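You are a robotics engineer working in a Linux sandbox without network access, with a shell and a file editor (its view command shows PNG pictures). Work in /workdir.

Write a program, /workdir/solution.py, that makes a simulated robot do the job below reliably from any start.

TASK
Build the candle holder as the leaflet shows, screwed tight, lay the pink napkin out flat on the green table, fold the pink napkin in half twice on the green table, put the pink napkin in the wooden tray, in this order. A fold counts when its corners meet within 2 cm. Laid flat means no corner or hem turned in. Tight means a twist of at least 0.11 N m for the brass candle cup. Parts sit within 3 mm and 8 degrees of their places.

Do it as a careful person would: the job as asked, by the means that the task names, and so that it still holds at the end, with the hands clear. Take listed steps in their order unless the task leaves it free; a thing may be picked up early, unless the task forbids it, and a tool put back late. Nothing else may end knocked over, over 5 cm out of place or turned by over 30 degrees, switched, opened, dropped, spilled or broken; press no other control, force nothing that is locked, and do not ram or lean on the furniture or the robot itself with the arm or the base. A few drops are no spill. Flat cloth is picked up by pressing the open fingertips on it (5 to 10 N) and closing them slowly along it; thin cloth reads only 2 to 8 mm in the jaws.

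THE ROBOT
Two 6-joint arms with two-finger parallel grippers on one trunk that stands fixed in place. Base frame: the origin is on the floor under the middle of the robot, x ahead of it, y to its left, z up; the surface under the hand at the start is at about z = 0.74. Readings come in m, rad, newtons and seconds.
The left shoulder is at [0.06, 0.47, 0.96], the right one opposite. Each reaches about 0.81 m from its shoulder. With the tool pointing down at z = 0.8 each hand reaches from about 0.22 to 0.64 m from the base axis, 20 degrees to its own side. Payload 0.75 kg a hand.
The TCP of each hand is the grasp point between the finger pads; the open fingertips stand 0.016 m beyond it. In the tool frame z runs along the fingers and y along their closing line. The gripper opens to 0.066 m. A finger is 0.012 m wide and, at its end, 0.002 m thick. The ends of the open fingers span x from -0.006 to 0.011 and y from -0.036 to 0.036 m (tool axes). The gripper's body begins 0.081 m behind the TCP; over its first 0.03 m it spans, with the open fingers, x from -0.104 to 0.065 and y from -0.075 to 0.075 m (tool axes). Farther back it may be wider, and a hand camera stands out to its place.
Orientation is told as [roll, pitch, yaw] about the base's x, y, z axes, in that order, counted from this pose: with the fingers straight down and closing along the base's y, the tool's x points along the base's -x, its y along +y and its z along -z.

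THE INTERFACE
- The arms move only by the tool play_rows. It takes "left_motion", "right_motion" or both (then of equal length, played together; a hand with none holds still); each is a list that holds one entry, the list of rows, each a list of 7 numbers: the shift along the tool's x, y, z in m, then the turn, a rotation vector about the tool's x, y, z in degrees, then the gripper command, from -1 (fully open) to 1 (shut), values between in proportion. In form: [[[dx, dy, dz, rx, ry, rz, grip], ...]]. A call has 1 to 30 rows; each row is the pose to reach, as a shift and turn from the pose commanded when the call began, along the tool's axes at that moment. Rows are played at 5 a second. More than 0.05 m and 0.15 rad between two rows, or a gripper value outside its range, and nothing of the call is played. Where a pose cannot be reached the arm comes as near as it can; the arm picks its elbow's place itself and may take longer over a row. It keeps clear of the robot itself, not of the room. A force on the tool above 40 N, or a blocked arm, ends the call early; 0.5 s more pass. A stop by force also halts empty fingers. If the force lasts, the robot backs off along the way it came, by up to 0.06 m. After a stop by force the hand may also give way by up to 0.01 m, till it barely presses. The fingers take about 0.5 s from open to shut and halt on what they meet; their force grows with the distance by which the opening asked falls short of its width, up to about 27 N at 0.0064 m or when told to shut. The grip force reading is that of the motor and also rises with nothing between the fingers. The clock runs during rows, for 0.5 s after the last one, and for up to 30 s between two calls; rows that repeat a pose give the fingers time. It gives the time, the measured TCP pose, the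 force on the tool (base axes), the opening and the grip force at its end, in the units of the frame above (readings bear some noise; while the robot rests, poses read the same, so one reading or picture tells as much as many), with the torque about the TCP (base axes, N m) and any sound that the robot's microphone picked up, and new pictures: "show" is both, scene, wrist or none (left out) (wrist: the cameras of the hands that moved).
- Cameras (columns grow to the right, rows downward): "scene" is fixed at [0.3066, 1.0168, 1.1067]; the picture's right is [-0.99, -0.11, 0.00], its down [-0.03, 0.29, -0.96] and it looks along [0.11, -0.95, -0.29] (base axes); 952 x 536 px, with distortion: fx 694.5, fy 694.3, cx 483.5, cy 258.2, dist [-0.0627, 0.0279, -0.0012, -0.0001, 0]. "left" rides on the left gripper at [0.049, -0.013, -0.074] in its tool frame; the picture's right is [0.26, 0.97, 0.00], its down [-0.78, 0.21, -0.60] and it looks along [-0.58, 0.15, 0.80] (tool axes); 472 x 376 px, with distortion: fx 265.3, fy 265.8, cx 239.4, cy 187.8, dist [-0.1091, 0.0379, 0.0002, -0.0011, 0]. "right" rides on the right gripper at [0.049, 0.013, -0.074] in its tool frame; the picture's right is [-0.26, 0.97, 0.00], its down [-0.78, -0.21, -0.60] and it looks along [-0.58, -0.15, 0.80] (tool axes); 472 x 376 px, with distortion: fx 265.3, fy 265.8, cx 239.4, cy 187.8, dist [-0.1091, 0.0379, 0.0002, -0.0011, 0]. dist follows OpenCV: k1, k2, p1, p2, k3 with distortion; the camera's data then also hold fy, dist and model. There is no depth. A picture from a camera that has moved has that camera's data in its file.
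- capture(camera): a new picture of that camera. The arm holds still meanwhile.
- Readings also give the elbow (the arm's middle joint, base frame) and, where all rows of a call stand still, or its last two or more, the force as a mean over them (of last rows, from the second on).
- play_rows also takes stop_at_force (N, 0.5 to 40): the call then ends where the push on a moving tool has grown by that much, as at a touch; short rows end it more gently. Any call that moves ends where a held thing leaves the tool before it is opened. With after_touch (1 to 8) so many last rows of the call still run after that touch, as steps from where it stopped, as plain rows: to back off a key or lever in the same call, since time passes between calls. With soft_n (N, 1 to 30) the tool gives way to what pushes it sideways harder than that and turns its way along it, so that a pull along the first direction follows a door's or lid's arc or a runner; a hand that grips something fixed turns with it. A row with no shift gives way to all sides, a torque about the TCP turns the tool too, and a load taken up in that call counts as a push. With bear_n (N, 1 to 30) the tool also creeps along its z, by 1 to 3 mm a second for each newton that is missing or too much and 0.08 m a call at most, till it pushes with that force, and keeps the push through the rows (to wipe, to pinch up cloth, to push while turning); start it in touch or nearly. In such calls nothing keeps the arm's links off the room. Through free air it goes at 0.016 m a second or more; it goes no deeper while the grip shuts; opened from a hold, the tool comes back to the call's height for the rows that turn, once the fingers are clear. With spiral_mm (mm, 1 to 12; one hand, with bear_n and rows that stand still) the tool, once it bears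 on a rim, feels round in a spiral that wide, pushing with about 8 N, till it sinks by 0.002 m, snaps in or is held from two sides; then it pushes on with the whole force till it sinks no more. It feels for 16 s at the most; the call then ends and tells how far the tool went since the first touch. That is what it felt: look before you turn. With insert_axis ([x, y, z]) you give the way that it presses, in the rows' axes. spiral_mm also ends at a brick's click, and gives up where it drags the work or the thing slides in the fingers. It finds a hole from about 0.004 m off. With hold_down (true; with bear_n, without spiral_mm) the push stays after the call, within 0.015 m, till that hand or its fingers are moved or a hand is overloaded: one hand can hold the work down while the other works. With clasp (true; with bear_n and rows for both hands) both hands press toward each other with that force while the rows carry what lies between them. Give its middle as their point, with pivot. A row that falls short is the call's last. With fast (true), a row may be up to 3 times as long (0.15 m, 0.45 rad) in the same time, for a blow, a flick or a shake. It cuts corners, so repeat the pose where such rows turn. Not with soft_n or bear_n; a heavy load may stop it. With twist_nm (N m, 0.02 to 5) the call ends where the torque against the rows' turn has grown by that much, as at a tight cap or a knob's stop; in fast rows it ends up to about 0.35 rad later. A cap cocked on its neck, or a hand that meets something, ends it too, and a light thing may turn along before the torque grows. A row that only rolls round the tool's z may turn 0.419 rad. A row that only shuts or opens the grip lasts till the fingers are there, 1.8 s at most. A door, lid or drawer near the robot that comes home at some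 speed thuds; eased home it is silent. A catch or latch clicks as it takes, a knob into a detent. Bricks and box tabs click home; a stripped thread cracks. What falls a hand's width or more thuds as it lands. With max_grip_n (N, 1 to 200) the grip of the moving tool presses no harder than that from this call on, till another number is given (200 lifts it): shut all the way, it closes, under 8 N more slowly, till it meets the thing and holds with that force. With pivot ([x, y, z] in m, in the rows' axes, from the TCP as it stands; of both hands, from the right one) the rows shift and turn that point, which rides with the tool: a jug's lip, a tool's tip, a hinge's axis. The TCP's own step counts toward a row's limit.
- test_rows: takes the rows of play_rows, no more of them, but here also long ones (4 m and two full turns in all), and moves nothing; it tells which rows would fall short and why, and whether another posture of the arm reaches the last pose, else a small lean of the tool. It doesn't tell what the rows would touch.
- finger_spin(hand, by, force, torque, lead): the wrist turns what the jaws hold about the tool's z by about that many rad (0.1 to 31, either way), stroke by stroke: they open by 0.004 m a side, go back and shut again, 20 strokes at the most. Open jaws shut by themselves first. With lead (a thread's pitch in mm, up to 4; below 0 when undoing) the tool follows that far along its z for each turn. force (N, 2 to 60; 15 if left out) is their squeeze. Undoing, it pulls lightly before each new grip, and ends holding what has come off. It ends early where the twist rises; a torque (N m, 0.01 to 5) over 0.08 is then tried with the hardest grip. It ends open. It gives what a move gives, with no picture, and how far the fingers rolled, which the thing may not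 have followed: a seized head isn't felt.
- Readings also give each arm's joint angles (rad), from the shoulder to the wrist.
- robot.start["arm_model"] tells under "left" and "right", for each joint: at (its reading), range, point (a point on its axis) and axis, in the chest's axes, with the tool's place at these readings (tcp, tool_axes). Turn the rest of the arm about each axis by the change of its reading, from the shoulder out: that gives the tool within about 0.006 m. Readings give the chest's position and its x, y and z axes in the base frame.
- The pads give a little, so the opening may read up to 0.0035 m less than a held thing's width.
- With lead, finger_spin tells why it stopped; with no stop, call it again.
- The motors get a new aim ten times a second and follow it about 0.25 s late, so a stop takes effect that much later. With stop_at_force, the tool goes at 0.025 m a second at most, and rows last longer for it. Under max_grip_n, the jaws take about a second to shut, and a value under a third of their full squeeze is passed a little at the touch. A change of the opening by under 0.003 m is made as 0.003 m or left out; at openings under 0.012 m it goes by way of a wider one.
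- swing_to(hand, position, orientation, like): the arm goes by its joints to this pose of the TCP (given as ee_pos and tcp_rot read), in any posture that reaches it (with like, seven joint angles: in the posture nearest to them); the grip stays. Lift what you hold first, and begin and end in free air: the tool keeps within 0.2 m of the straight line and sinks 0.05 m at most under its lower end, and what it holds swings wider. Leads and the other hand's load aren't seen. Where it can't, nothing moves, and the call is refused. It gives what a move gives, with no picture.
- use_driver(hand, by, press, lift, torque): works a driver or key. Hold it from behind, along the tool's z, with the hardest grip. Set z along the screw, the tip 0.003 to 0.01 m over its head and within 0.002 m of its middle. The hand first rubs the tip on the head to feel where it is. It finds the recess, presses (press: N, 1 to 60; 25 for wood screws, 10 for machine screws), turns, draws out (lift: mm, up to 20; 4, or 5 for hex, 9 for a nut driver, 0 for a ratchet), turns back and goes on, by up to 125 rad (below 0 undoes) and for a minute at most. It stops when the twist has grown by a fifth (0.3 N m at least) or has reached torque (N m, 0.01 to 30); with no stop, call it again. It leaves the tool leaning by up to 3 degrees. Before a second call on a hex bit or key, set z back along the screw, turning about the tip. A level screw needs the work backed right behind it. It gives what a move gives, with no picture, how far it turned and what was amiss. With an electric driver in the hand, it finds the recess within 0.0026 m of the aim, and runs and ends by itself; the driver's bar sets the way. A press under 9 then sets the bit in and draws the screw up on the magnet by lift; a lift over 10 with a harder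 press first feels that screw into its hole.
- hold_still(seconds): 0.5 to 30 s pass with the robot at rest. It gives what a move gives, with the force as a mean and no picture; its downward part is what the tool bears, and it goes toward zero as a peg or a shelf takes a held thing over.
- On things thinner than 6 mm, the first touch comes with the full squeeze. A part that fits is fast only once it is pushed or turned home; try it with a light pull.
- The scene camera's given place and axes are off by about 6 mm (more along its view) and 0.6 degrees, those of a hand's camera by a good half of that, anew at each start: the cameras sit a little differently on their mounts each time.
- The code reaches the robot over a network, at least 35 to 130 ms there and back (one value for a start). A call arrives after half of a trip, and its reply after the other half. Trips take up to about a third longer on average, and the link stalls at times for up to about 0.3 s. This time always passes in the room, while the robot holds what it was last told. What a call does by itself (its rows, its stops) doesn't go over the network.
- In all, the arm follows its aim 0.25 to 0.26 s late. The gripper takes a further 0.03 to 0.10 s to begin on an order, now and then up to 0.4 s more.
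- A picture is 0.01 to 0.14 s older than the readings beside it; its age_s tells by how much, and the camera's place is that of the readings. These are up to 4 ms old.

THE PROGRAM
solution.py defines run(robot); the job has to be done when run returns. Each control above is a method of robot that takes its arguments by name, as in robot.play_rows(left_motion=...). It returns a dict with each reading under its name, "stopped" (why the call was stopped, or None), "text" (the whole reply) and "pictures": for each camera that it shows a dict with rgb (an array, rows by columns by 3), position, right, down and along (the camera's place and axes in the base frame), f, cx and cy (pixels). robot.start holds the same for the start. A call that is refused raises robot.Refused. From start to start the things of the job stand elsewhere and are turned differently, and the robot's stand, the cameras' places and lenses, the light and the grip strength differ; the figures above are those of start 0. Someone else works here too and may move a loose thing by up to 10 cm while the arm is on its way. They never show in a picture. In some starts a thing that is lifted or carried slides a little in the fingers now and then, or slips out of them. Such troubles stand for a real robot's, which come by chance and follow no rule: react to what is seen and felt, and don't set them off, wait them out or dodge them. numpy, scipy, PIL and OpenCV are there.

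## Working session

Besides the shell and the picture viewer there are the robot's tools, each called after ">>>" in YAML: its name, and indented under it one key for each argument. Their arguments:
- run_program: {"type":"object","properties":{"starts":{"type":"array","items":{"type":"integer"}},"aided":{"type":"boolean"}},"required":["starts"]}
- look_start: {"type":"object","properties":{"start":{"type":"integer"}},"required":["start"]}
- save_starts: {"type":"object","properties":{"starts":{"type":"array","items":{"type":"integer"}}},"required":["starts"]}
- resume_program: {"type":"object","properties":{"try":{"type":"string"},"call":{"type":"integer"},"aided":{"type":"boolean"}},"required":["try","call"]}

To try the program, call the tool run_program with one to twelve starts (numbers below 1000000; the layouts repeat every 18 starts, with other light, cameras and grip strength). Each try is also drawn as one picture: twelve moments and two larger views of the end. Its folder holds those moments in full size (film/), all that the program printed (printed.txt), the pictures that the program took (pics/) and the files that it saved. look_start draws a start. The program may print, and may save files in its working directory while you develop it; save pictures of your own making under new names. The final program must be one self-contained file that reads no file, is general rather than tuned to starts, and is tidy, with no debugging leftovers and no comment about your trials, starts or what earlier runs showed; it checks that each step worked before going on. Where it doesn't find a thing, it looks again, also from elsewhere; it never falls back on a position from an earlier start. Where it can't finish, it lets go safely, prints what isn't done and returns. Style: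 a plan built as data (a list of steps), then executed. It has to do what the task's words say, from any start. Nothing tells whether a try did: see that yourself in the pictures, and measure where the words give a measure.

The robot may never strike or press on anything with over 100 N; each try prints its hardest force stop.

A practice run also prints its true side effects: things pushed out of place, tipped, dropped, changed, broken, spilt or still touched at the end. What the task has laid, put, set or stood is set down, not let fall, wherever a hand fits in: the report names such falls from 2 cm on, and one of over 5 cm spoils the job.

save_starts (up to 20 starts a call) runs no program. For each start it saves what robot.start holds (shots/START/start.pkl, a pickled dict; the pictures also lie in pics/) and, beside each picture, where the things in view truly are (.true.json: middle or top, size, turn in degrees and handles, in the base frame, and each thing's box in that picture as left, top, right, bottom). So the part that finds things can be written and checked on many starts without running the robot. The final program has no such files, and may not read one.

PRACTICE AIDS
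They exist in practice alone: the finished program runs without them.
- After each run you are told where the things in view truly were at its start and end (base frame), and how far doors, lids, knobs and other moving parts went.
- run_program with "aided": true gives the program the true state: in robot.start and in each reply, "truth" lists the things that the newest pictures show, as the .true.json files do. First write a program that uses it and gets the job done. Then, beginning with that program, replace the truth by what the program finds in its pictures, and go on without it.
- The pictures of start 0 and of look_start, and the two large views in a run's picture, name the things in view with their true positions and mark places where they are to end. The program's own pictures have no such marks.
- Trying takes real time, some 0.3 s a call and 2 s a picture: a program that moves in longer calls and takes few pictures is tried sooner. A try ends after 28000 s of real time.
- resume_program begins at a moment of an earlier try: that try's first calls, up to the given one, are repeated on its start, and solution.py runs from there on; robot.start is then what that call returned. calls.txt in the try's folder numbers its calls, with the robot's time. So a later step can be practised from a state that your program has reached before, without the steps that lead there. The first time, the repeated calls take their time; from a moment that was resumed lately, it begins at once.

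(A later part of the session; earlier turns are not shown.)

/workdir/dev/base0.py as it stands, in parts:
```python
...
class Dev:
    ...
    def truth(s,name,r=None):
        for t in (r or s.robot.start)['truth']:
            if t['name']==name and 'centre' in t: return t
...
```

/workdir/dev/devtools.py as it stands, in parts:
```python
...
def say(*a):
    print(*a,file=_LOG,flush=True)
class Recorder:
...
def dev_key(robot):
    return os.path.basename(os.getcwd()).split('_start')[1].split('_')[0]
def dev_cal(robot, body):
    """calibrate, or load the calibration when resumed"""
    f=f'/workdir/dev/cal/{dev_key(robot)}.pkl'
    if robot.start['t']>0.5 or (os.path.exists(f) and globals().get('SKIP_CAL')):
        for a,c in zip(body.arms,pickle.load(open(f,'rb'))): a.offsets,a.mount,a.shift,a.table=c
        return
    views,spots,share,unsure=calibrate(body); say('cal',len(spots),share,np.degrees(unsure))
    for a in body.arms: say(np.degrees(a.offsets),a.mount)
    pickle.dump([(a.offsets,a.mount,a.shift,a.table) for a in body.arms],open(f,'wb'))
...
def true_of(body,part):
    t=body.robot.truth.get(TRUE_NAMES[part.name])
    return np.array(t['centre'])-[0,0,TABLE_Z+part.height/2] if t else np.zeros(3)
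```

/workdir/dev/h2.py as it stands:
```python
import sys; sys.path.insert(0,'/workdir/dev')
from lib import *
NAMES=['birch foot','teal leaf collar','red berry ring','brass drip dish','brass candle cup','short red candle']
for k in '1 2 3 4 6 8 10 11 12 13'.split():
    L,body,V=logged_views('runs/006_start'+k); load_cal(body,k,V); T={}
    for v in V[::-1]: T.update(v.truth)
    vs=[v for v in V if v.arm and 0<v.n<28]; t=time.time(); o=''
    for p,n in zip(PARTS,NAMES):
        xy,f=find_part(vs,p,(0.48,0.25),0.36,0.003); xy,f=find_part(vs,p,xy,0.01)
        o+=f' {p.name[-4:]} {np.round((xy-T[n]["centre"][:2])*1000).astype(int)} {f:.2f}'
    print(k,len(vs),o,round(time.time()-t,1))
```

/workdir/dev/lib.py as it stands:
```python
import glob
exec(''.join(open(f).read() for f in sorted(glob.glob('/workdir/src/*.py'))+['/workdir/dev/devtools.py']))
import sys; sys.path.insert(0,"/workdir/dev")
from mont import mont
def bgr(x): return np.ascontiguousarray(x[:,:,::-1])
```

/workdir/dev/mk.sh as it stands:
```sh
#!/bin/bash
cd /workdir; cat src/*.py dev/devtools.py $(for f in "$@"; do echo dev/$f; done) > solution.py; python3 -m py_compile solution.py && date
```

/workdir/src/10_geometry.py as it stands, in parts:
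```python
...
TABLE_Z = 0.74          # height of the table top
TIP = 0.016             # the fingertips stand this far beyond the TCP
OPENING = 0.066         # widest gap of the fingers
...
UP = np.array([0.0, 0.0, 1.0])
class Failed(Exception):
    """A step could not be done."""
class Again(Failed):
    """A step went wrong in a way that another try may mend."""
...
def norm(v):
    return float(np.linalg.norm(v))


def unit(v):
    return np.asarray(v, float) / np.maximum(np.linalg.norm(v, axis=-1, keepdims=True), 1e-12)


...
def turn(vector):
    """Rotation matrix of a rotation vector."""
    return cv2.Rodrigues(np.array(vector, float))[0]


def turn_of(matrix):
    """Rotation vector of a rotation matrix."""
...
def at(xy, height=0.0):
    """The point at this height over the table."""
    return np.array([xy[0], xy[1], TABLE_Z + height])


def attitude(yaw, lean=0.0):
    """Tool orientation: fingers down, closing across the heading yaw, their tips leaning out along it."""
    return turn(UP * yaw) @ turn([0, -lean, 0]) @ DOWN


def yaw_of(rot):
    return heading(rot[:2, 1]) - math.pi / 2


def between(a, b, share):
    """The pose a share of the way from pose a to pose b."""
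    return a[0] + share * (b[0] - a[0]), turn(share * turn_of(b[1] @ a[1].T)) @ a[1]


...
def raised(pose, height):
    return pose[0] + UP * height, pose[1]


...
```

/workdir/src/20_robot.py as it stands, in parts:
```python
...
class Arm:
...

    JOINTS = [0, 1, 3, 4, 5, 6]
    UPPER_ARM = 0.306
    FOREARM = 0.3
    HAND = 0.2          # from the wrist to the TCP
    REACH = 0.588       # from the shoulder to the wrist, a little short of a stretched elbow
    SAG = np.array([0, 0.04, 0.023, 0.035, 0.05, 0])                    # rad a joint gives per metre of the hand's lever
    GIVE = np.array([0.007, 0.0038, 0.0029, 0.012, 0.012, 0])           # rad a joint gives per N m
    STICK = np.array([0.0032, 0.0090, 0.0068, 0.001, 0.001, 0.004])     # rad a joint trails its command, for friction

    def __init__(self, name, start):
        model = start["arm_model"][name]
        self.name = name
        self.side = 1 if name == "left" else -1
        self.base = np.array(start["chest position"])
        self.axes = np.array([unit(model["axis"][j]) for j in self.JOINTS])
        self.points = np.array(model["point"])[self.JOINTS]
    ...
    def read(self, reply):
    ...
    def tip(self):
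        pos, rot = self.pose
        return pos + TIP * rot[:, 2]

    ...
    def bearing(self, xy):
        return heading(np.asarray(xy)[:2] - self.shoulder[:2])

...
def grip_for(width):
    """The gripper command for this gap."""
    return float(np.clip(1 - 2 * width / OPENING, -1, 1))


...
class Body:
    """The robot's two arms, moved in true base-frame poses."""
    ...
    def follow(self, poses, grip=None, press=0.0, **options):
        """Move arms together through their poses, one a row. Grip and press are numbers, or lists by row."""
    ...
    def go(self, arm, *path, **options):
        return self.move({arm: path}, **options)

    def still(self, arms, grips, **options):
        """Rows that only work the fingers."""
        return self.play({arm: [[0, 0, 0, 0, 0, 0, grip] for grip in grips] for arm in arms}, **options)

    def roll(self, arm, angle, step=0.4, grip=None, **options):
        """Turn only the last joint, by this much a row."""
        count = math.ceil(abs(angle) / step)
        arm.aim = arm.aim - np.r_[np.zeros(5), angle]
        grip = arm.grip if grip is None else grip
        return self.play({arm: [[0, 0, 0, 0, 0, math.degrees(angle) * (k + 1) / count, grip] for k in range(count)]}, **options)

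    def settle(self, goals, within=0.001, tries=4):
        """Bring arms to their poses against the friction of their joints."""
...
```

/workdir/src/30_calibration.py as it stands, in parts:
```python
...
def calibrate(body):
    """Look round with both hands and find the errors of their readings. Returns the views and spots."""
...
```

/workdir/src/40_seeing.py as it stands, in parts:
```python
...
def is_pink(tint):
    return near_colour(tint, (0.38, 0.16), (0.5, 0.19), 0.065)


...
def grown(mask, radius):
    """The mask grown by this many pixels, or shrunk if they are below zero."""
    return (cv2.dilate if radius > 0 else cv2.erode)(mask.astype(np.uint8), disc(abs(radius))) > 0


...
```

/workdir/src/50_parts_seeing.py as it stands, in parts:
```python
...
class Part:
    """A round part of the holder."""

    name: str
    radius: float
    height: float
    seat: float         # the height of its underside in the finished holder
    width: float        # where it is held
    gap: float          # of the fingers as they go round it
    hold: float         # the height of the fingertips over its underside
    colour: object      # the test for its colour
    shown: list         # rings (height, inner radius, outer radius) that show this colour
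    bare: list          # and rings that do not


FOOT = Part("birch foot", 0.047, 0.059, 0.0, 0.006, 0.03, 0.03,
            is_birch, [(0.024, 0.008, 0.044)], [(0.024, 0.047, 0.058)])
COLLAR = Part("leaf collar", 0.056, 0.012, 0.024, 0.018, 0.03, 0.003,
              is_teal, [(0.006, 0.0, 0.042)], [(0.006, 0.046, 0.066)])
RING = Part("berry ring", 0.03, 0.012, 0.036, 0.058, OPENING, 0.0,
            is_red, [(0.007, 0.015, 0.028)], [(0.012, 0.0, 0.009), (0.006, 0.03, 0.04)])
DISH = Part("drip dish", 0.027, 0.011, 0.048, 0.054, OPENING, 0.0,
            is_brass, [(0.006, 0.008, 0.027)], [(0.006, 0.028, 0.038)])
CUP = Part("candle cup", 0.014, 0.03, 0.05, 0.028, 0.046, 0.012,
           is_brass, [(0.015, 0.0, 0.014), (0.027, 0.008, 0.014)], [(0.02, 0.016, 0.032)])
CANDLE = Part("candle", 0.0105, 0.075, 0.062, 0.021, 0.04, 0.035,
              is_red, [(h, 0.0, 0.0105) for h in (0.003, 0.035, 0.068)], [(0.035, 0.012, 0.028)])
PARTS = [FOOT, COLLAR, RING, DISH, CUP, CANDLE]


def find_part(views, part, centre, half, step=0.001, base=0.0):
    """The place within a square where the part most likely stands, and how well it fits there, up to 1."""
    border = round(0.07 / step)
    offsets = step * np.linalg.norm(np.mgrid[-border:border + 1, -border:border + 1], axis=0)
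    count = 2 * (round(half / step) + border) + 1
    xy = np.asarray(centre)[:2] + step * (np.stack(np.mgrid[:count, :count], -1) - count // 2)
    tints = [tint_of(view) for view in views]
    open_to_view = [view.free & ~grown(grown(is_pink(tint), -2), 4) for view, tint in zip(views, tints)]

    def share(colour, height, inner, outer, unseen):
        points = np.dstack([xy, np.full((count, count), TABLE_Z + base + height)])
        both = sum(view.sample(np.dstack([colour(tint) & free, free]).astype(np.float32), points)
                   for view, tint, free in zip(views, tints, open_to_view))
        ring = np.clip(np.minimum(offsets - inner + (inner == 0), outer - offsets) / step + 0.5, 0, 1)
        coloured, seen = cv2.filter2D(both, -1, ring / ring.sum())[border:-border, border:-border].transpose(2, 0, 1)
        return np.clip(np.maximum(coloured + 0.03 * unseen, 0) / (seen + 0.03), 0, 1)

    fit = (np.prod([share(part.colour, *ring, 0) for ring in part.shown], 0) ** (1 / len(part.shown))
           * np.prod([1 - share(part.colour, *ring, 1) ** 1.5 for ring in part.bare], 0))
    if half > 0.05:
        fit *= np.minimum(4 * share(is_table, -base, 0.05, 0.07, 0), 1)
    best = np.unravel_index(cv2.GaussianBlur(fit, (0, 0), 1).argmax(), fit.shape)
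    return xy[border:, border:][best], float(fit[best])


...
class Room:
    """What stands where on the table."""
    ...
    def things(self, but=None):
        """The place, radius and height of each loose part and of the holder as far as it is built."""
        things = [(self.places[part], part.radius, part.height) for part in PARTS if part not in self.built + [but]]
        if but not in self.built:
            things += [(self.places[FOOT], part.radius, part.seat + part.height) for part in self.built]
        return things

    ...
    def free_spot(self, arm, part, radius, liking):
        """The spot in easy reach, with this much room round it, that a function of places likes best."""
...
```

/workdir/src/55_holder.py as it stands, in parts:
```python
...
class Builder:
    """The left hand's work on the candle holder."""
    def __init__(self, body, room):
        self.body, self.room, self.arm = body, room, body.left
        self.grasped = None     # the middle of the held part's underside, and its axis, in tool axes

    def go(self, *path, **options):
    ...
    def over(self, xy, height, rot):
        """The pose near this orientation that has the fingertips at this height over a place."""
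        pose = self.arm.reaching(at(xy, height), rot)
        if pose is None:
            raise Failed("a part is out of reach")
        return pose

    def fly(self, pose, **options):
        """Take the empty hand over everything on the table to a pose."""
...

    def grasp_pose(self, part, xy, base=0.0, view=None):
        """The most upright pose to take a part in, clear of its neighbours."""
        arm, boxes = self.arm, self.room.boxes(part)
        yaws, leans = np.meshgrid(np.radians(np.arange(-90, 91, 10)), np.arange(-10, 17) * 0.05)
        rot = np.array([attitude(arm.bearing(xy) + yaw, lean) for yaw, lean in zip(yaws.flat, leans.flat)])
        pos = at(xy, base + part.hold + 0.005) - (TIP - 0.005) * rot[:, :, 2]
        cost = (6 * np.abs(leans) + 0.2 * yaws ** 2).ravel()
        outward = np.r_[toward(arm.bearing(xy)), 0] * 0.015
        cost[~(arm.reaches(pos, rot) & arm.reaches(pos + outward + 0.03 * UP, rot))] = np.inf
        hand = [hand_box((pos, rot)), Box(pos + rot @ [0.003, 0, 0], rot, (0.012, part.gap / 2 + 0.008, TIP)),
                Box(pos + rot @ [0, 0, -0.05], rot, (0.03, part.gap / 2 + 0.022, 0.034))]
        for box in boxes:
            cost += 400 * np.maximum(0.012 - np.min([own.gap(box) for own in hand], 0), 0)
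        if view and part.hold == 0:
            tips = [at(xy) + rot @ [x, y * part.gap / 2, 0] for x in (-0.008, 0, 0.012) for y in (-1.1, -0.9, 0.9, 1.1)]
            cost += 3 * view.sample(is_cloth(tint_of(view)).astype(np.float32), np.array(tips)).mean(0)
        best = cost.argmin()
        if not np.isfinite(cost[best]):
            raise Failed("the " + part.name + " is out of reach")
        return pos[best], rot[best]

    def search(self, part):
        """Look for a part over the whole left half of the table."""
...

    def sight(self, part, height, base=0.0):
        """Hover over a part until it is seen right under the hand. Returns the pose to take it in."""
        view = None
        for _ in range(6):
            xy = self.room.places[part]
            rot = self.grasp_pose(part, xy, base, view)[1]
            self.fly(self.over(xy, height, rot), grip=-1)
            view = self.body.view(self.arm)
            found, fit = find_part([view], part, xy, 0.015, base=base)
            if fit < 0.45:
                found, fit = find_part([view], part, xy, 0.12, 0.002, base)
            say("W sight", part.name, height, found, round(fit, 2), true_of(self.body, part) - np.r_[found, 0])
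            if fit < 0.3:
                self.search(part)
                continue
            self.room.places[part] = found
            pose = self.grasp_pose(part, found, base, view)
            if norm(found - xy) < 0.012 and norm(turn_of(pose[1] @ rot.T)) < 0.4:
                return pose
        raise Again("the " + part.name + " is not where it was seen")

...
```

View /workdir/v/a.png

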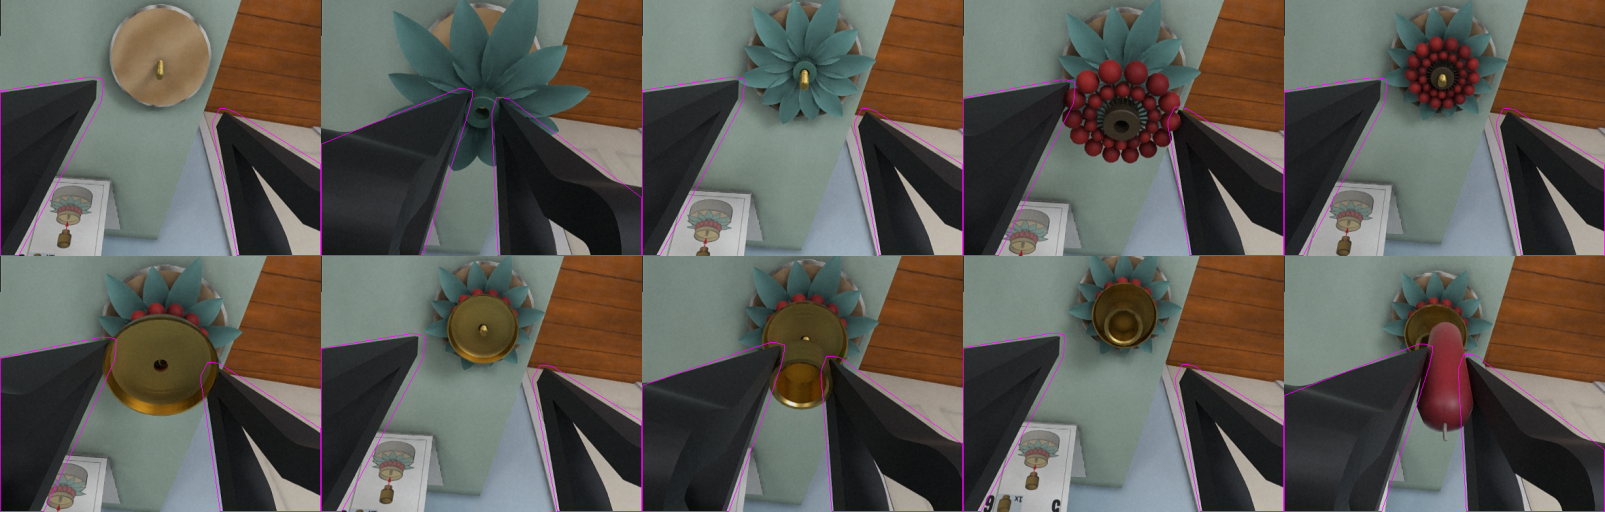

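```bash
cd /workdir; python3 - <<'P'
s=open('/workdir/src/20_robot.py').read()
s=s.replace("[0.0032, 0.0090, 0.0068, 0.001, 0.001, 0.004]","[0.0042, 0.0098, 0.0078, 0.001, 0.001, 0.003]")
open('/workdir/src/20_robot.py','w').write(s)
s=open('/workdir/src/50_parts_seeing.py').read()
a=s.index('    width: float'); b=s.index('    border = round(0.07')
s=s[:a]+'''    width: float        # where it is held
    gap: float          # of the fingers as they go round it
    ledge: float        # the height of what the fingertips then come down on
    hold: float         # and their height as they hold it
    colour: object      # the test for its colour
    shown: list         # rings (height, inner radius, outer radius) that show this colour
    bare: list          # and rings that do not


FOOT = Part("birch foot", 0.047, 0.059, 0.0, 0.006, 0.03, 0.024, 0.024,
            is_birch, [(0.024, 0.008, 0.044)], [(0.024, 0.046, 0.058)])
COLLAR = Part("leaf collar", 0.056, 0.012, 0.024, 0.018, 0.028, 0.005, 0.005,
              is_teal, [(0.005, 0.0, 0.042)], [(0.005, 0.044, 0.066)])
RING = Part("berry ring", 0.03, 0.012, 0.036, 0.058, OPENING, 0.0, 0.0,
            is_red, [(0.007, 0.015, 0.029)], [(0.012, 0.0, 0.009), (0.006, 0.03, 0.04)])
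DISH = Part("drip dish", 0.027, 0.011, 0.048, 0.054, OPENING, 0.0, 0.0,
            is_brass, [(0.001, 0.008, 0.027), (0.011, 0.012, 0.027)], [(0.006, 0.034, 0.044)])
CUP = Part("candle cup", 0.014, 0.03, 0.05, 0.028, 0.044, 0.0, 0.012,
           is_brass, [(0.001, 0.0, 0.0085), (0.011, 0.0, 0.014), (0.03, 0.008, 0.014)], [(0.018, 0.024, 0.036)])
CANDLE = Part("candle", 0.0105, 0.075, 0.06, 0.021, 0.038, 0.0, 0.032,
              is_red, [(h, 0.0, 0.0105) for h in (0.002, 0.035, 0.067)], [(0.035, 0.014, 0.03)])
PARTS = [FOOT, COLLAR, RING, DISH, CUP, CANDLE]


def find_part(views, part, centre, half, step=0.001, base=0.0, covers=(is_pink,)):
    """The place within a square where the part most likely stands, and how well it fits there, up to 1.

    Its underside is taken to be at the height base. Things of the colours in covers may hide some of it.
    """
'''+s[b:]
s=s.replace('''    open_to_view = [view.free & ~grown(grown(is_pink(tint), -2), 4) for view, tint in zip(views, tints)]
''','''    open_to_view = [view.free & ~grown(grown(np.any([cover(tint) for cover in covers], 0), -2), 4)
                    for view, tint in zip(views, tints)]
''')
open('/workdir/src/50_parts_seeing.py','w').write(s)
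s=open('/workdir/src/55_holder.py').read()
a=s.index('    def sight(self')
s=s[:a].replace('''        self.grasped = None     # the middle of the held part's underside, and its axis, in tool axes
''','''        self.held = None        # the part in the fingers
        self.middle = None      # the middle of its underside, in tool axes
        self.axis = None        # and its axis
        self.level = 0.0        # how much higher than it is the holder's place feels to the hand
''').replace("def grasp_pose(self, part, xy, base=0.0, view=None):","def grasp_pose(self, part, xy, view=None):").replace('most upright pose to take a part in, clear of its neighbours','most upright pose that has the fingertips down round a part, clear of its neighbours').replace("pos = at(xy, base + part.hold + 0.005) - (TIP - 0.005) * rot[:, :, 2]","pos = at(xy, part.ledge + 0.005) - (TIP - 0.005) * rot[:, :, 2]").replace("if view and part.hold == 0:","if view and part.ledge == 0:")+'''    def sight(self, part):
        """Hover over a part until it is seen right under the hand. Returns the pose to take it in."""
        view = None
        for _ in range(6):
            xy = self.room.places[part]
            rot = self.grasp_pose(part, xy, view)[1]
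            self.fly(self.over(xy, 0.11, rot), grip=-1)
            view = self.body.view(self.arm)
            found, fit = find_part([view], part, xy, 0.015)
            if fit < 0.5:
                found, fit = find_part([view], part, xy, 0.12, 0.002)
            say("W sight", part.name, found, round(fit, 2), true_of(self.body, part) - np.r_[found, 0])
            if fit < 0.35:
                self.search(part)
                continue
            self.room.places[part] = found
            pose = self.grasp_pose(part, found, view)
            if norm(found - xy) < 0.012 and norm(turn_of(pose[1] @ rot.T)) < 0.4:
                return pose
        raise Again("the " + part.name + " is not where it was seen")

    def sink(self, pose, heights):
        """Come down to a pose by these heights over it, mending the hand's drift at each."""
        for height in heights:
            self.body.follow({self.arm: [between(self.arm.pose, raised(pose, height), 0.6), raised(pose, height)]})
        for _ in range(3):
            if norm((pose[0] - self.arm.pos)[:2]) > 0.0009:
                self.body.follow({self.arm: [raised(pose, heights[-1])]})

    def take(self, part):
        """Find a part, feel for its height with the fingertips round it, and shut them on it."""
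        arm, body, pose = self.arm, self.body, self.sight(part)
        above = part.height - part.ledge + 0.012
        self.go(raised(pose, above), grip=-1)
        xy, fit = find_part([body.view(arm)], part, self.room.places[part], 0.012)
        shift = np.r_[xy - self.room.places[part], 0]
        say("W near", part.name, xy, round(fit, 2), shift, true_of(body, part) - np.r_[xy, 0])
        if fit < 0.3 or norm(shift) > 0.008:
            raise Again("the " + part.name + " has moved")
        pose = pose[0] + shift, pose[1]
        body.still([arm], [grip_for(part.gap)])
        self.sink(pose, [above - 0.005])
        self.go(raised(pose, 0.003), speed=0.05)
        body.follow({arm: [raised(pose, -0.001)] * 2}, press=2.0)
        level = arm.pos[2] - pose[0][2]
        say("W touch", part.name, arm.pos - pose[0], arm.force)
        if level > 0.007:
            self.go(raised(pose, above))
            raise Again("a finger came down on something beside the " + part.name)
        body.follow({arm: [raised(pose, level + (part.hold - part.ledge) * share) for share in (0, 0.3, 0.6, 0.9, 1, 1)]})
        body.still([arm], [grip_for(width) for width in np.linspace(part.gap, part.width - 0.003, 4)[1:]] + [1])
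        say("W grip", part.name, arm.width, arm.pos - pose[0], arm.force)
        if not -0.005 < arm.width - part.width < 0.003:
            body.still([arm], [grip_for(part.gap)])
            raise Again("the " + part.name + " is not in the fingers")
        self.held, self.axis = part, arm.rot.T @ UP
        self.middle = arm.rot.T @ (at(xy, level) - arm.pos) * [1, 0, 1]

    def held_at(self):
        return self.arm.pos + self.arm.rot @ self.middle

    def see_held(self):
        """See how the part sits in the fingers. Returns how far that is from where it was thought to be."""
        thought = self.held_at()
        xy, fit = find_part([self.body.view(self.arm)], self.held, thought, 0.01, 0.0004, thought[2] - TABLE_Z)
        off = self.arm.rot.T @ np.r_[xy - thought[:2], 0]
        say("W hand", self.held.name, off, round(fit, 2))
        self.middle = self.middle + off * [1, 0, 1]
        return norm(off[::2]) if fit > 0.3 else math.inf

    def holding(self, xy, base, yaw):
        """The pose that has the held part upright, with its underside at this height over a place."""
        rot = attitude(yaw)
        swing = np.cross(rot @ self.axis, UP)
        rot = turn(unit(swing) * math.asin(norm(swing))) @ rot
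        return at(xy, base) - rot @ self.middle, rot

    def carry(self, *path, **options):
        """Move with the held part, and make sure that it is still there."""
        for _ in range(3):
            stopped = self.go(*path, **options)
            if self.arm.width < self.held.width - 0.005:
                part, self.room.places[self.held], self.held = self.held, self.held_at()[:2], None
                raise Again("the " + part.name + " has slipped out")
            if not stopped:
                return
            path = path[-1:]
        raise Again("the arm is held up")

    def bring(self, xy, base, yaw):
        """Carry the held part over whatever is in the way, to a height over a place."""
        part, start = self.held, self.held_at()[:2]
        radius = COLLAR.radius if part in self.room.built else max(part.radius, 0.045)
        line = np.linspace(start, xy, 30)
        height = max([0.012] + [height + 0.012 for place, own, height in self.room.things(part)
                                if np.linalg.norm(line - place, axis=1).min() < own + radius])
        self.carry(self.holding(start, height, yaw_of(self.arm.rot)), speed=0.08)
        self.carry(self.holding(xy, height, yaw), self.holding(xy, base, yaw), speed=0.15)

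    def let_go(self):
        """Open the fingers a little and lift them off the part."""
        arm, part = self.arm, self.held
        self.body.follow({arm: [arm.pose] * 2})
        self.body.still([arm], [grip_for(width) for width in np.linspace(part.width, part.gap, 3)])
        self.held = None
        self.go(self.over(arm.tip, arm.tip[2] - TABLE_Z + part.height - part.hold + 0.015, arm.rot), speed=0.08)

    def put(self, xy):
        """Set the held part down on the table. Returns how much higher than it is the table felt."""
        yaw = self.arm.bearing(xy)
        self.bring(xy, 0.012, yaw)
        self.carry(self.holding(xy, 0.002, yaw), speed=0.03)
        self.body.follow({self.arm: [self.holding(xy, -0.002, yaw)] * 2}, press=2.0)
        place, part = self.held_at(), self.held
        say("W put", part.name, place, self.arm.force)
        self.room.places[FOOT if part in self.room.built else part] = place[:2]
        self.let_go()
        return place[2] - TABLE_Z

    def put_aside(self):
        """Set the held part down at the nearest free spot in easy reach."""
        here = self.held_at()[:2]
        self.put(self.room.free_spot(self.arm, self.held, max(self.held.radius, 0.04),
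                                     lambda xy: -np.linalg.norm(xy - here, axis=1)))

    def set_foot(self):
        """Stand the foot in easy reach, as far from the napkin's side of the table as there is room."""
        self.take(FOOT)
        here = self.room.places[FOOT]
        self.level = self.put(self.room.free_spot(self.arm, FOOT, COLLAR.radius,
                                                  lambda xy: xy[:, 1] - 0.25 * np.linalg.norm(xy - here, axis=1)))
        self.find_stud(FOOT)

    def find_stud(self, part):
        """Find the stud by a part on it, from opposite sides so that the errors of the views cancel."""
        arm, xy, found = self.arm, self.room.places[FOOT], []
        self.fly(self.over(xy, 0.105, attitude(arm.bearing(xy) + math.pi / 2)), grip=-1)
        for swing in (0, math.pi):
            if swing:
                self.body.roll(arm, swing)
            found.append(find_part([self.body.view(arm)], part, xy, 0.015, 0.0005, part.seat + self.level))
        xy, fit = (found[0][0] + found[1][0]) / 2, min(found[0][1], found[1][1])
        say("W stack", part.name, xy, found[0][0] - found[1][0], round(fit, 2), true_of(self.body, part) - np.r_[xy, 0], true_of(self.body, FOOT)[:2] - xy)
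        if fit < 0.5:
            raise Failed("the " + part.name + " is not in its place")
        self.room.places[FOOT] = xy

    def stud_has_moved(self):
        """Whether the holder, seen past the held part, stands elsewhere than it did."""
        part, covers = (COLLAR, (is_red, is_brass)) if COLLAR in self.room.built else (FOOT, (is_teal,))
        xy, fit = find_part([self.body.view(self.arm)], part, self.room.places[FOOT], 0.02, 0.001, part.seat + self.level, covers)
        say("W check", xy - self.room.places[FOOT], round(fit, 2))
        return False

    def enter(self, part, rim):
        """Take a part to the holder and start it over the stud's top or into the cup's mouth, at the height rim."""
        arm, body = self.arm, self.body
        self.take(part)
        if self.axis[2] > -0.999:
            self.put_aside()
            self.take(part)
        self.see_held()
        xy, start, rim = self.room.places[FOOT], self.held_at()[:2], rim + self.level
        yaw = arm.bearing(xy)
        self.bring(xy + min(0.11, norm(start - xy)) * unit(start - xy), rim + 0.025, yaw)
        if self.see_held() > 0.003:
            say("W SLID")
        self.carry(self.holding(xy, rim + 0.025, yaw), speed=0.12)
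        self.stud_has_moved()
        pose = self.holding(xy, rim, yaw)
        self.sink(pose, [0.015, 0.008, 0.004])
        body.view(arm)
        say("W above", "true off", true_of(body, part) - true_of(body, FOOT) - np.r_[self.held_at()[:2] - xy, self.held_at()[2] - TABLE_Z - self.level], "believed", self.held_at() - at(xy, rim))
        self.carry(raised(pose, -0.006), speed=0.02, rest=1)
        say("W tried", self.held_at() - at(xy, rim), arm.force)
        if self.held_at()[2] > TABLE_Z + rim - 0.003:
            body.still([arm], [1] * 5, bear_n=5, spiral_mm=4)
            say("W spiral", self.held_at() - at(xy, rim), arm.force)
        off = self.held_at() - at(xy, rim)
        if off[2] > -0.003 or norm(off[:2]) > 0.009:
            self.carry(raised(pose, 0.025), speed=0.05)
            raise Again("the " + part.name + " does not go on")

    def seat(self, part, rim):
        """Put a part on the holder and lower it until it rests."""
        self.enter(part, rim)
        xy, yaw = self.held_at()[:2], yaw_of(self.arm.rot)
        self.carry(self.holding(xy, part.seat + self.level + 0.002, yaw), speed=0.04)
        self.body.follow({self.arm: [self.holding(xy, part.seat + self.level - 0.001, yaw)] * 2}, press=2.0)
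        level = self.held_at()[2] - TABLE_Z - part.seat
        say("W seat", part.name, round(level - self.level, 4), round(level, 4), self.arm.force)
        if abs(level - self.level) > 0.006:
            raise Failed("the " + part.name + " does not come to rest in its place")
        self.room.places[FOOT], self.level = self.held_at()[:2], level
        self.let_go()
        self.room.built.append(part)

    def thread(self, part):
        self.seat(part, FOOT.height)
        self.find_stud(part)

    def stand_candle(self):
        self.seat(CANDLE, CUP.seat + CUP.height)
        self.find_stud(COLLAR)

    def bear_down(self, force):
        self.body.follow({self.arm: [self.arm.pose] * 2}, press=force)

    def regrip(self):
        """Let go of the cup, roll the wrist back and take hold again."""
        arm, body, pos = self.arm, self.body, self.arm.pos
        self.bear_down(0)
        body.still([arm], [grip_for(CUP.gap)] * 2)
        body.roll(arm, arm.q[5] - 2.6)
        body.settle({arm: (pos, attitude(yaw_of(arm.rot)))}, tries=2)
        body.still([arm], [grip_for(CUP.width + 0.004), grip_for(CUP.width - 0.002), 1])
        if abs(arm.width - CUP.width) > 0.005:
            raise Again("the candle cup has left the stud")

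    def screw_cup(self):
        """Screw the cup down, bearing on it so that the foot does not turn along, and tighten it."""
        arm, body = self.arm, self.body
        self.enter(CUP, FOOT.height)
        free = []
        for _ in range(16):
            if arm.q[5] < -2.0:
                self.regrip()
            self.bear_down(6)
            stopped = body.roll(arm, min(2.6, arm.q[5] + 2.6), 0.12, twist_nm=0.08)
            body.view(arm)
            say("W turn", round(arm.q[5], 2), arm.torque[2], arm.force[2], arm.tip[2], true_of(body, CUP), [body.robot.truth[n]["yaw"] for n in ("birch foot", "brass candle cup")])
            if not stopped:
                free.append(arm.torque[2])
            elif free and self.tighten(np.median(free)):
                break
        else:
            raise Failed("the candle cup does not get tight")
        self.room.places[FOOT] = arm.tip[:2]
        self.let_go()
        self.room.built.append(CUP)
        self.find_stud(DISH)

    def tighten(self, free):
        """Turn on in small steps. Tells whether the twist rose to well over the wrist's own friction."""
        arm = self.arm
        self.bear_down(9)
        for _ in range(10):
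            self.body.roll(arm, 0.05)
            self.body.view(arm)
            say("W tight", round(arm.torque[2] - free, 2), arm.force[2], [self.body.robot.truth[n]["yaw"] for n in ("birch foot", "brass candle cup")])
            if arm.torque[2] - free > 0.19:
                return True
        return False


'''
open('/workdir/src/55_holder.py','w').write(s)
P
cat > dev/y1.py <<'P'
def run(robot):
    robot=Recorder(robot); body=Body(robot)
    views,spots,share,unsure=calibrate(body)
    pickle.dump([(a.offsets,a.mount,a.shift,a.table) for a in body.arms],open(f'/workdir/dev/cal/{dev_key(robot)}.pkl','wb'))
    room=Room(views,spots); b=Builder(body,room)
    try:
        for f in (b.set_foot,lambda:b.thread(COLLAR),lambda:b.thread(RING),lambda:b.thread(DISH),b.screw_cup,b.stand_candle):
            for k in range(3):
                try: f(); break
                except Again as e:
                    say('W AGAIN',e)
                    if b.held: b.put_aside()
            else: raise Failed('tries')
    except Failed as e: say('W FAILED',e); print('failed',e)
P
python3 dev/h2.py | head -7; dev/mk.sh y1.py
```

```text
1 15  foot [ 6 -2] 0.91 llar [ 6 -1] 0.92 ring [ 5 -3] 0.84 dish [10 -1] 0.82  cup [ 6 -2] 0.76 ndle [ 4 -1] 0.64 10.1
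2 15  foot [ 0 -3] 0.91 llar [ 1 -2] 0.93 ring [-3 -4] 0.78 dish [-1 -2] 0.89  cup [-216 -320] 0.82 ndle [ 2 -3] 0.64 11.6
3 15  foot [ 6 -3] 0.90 llar [ 5 -1] 0.94 ring [ 3 -2] 0.75 dish [ 4 -1] 0.89  cup [ -10 -242] 0.83 ndle [ 6 -1] 0.61 10.4
4 15  foot [-7  4] 0.89 llar [-6  3] 0.92 ring [-9  5] 0.75 dish [-5  4] 0.91  cup [-232   32] 0.82 ndle [-7  5] 0.67 9.7
6 15  foot [-2  0] 0.91 llar [0 3] 0.92 ring [-4 -3] 0.65 dish [-2  0] 0.91  cup [-106 -283] 0.85 ndle [-3  0] 0.67 9.0
8 15  foot [2 1] 0.93 llar [2 1] 0.93 ring [0 1] 0.79 dish [1 0] 0.88  cup [3 0] 0.88 ndle [ 4 -3] 0.65 8.9
10 2  foot [0 0] 0.94 llar [-3 -5] 0.91 ring [-2 -3] 0.75 dish [-1 -5] 0.82  cup [-180 -161] 0.69 ndle [-149 -280] 0.41 1.7
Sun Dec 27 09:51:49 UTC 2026
```

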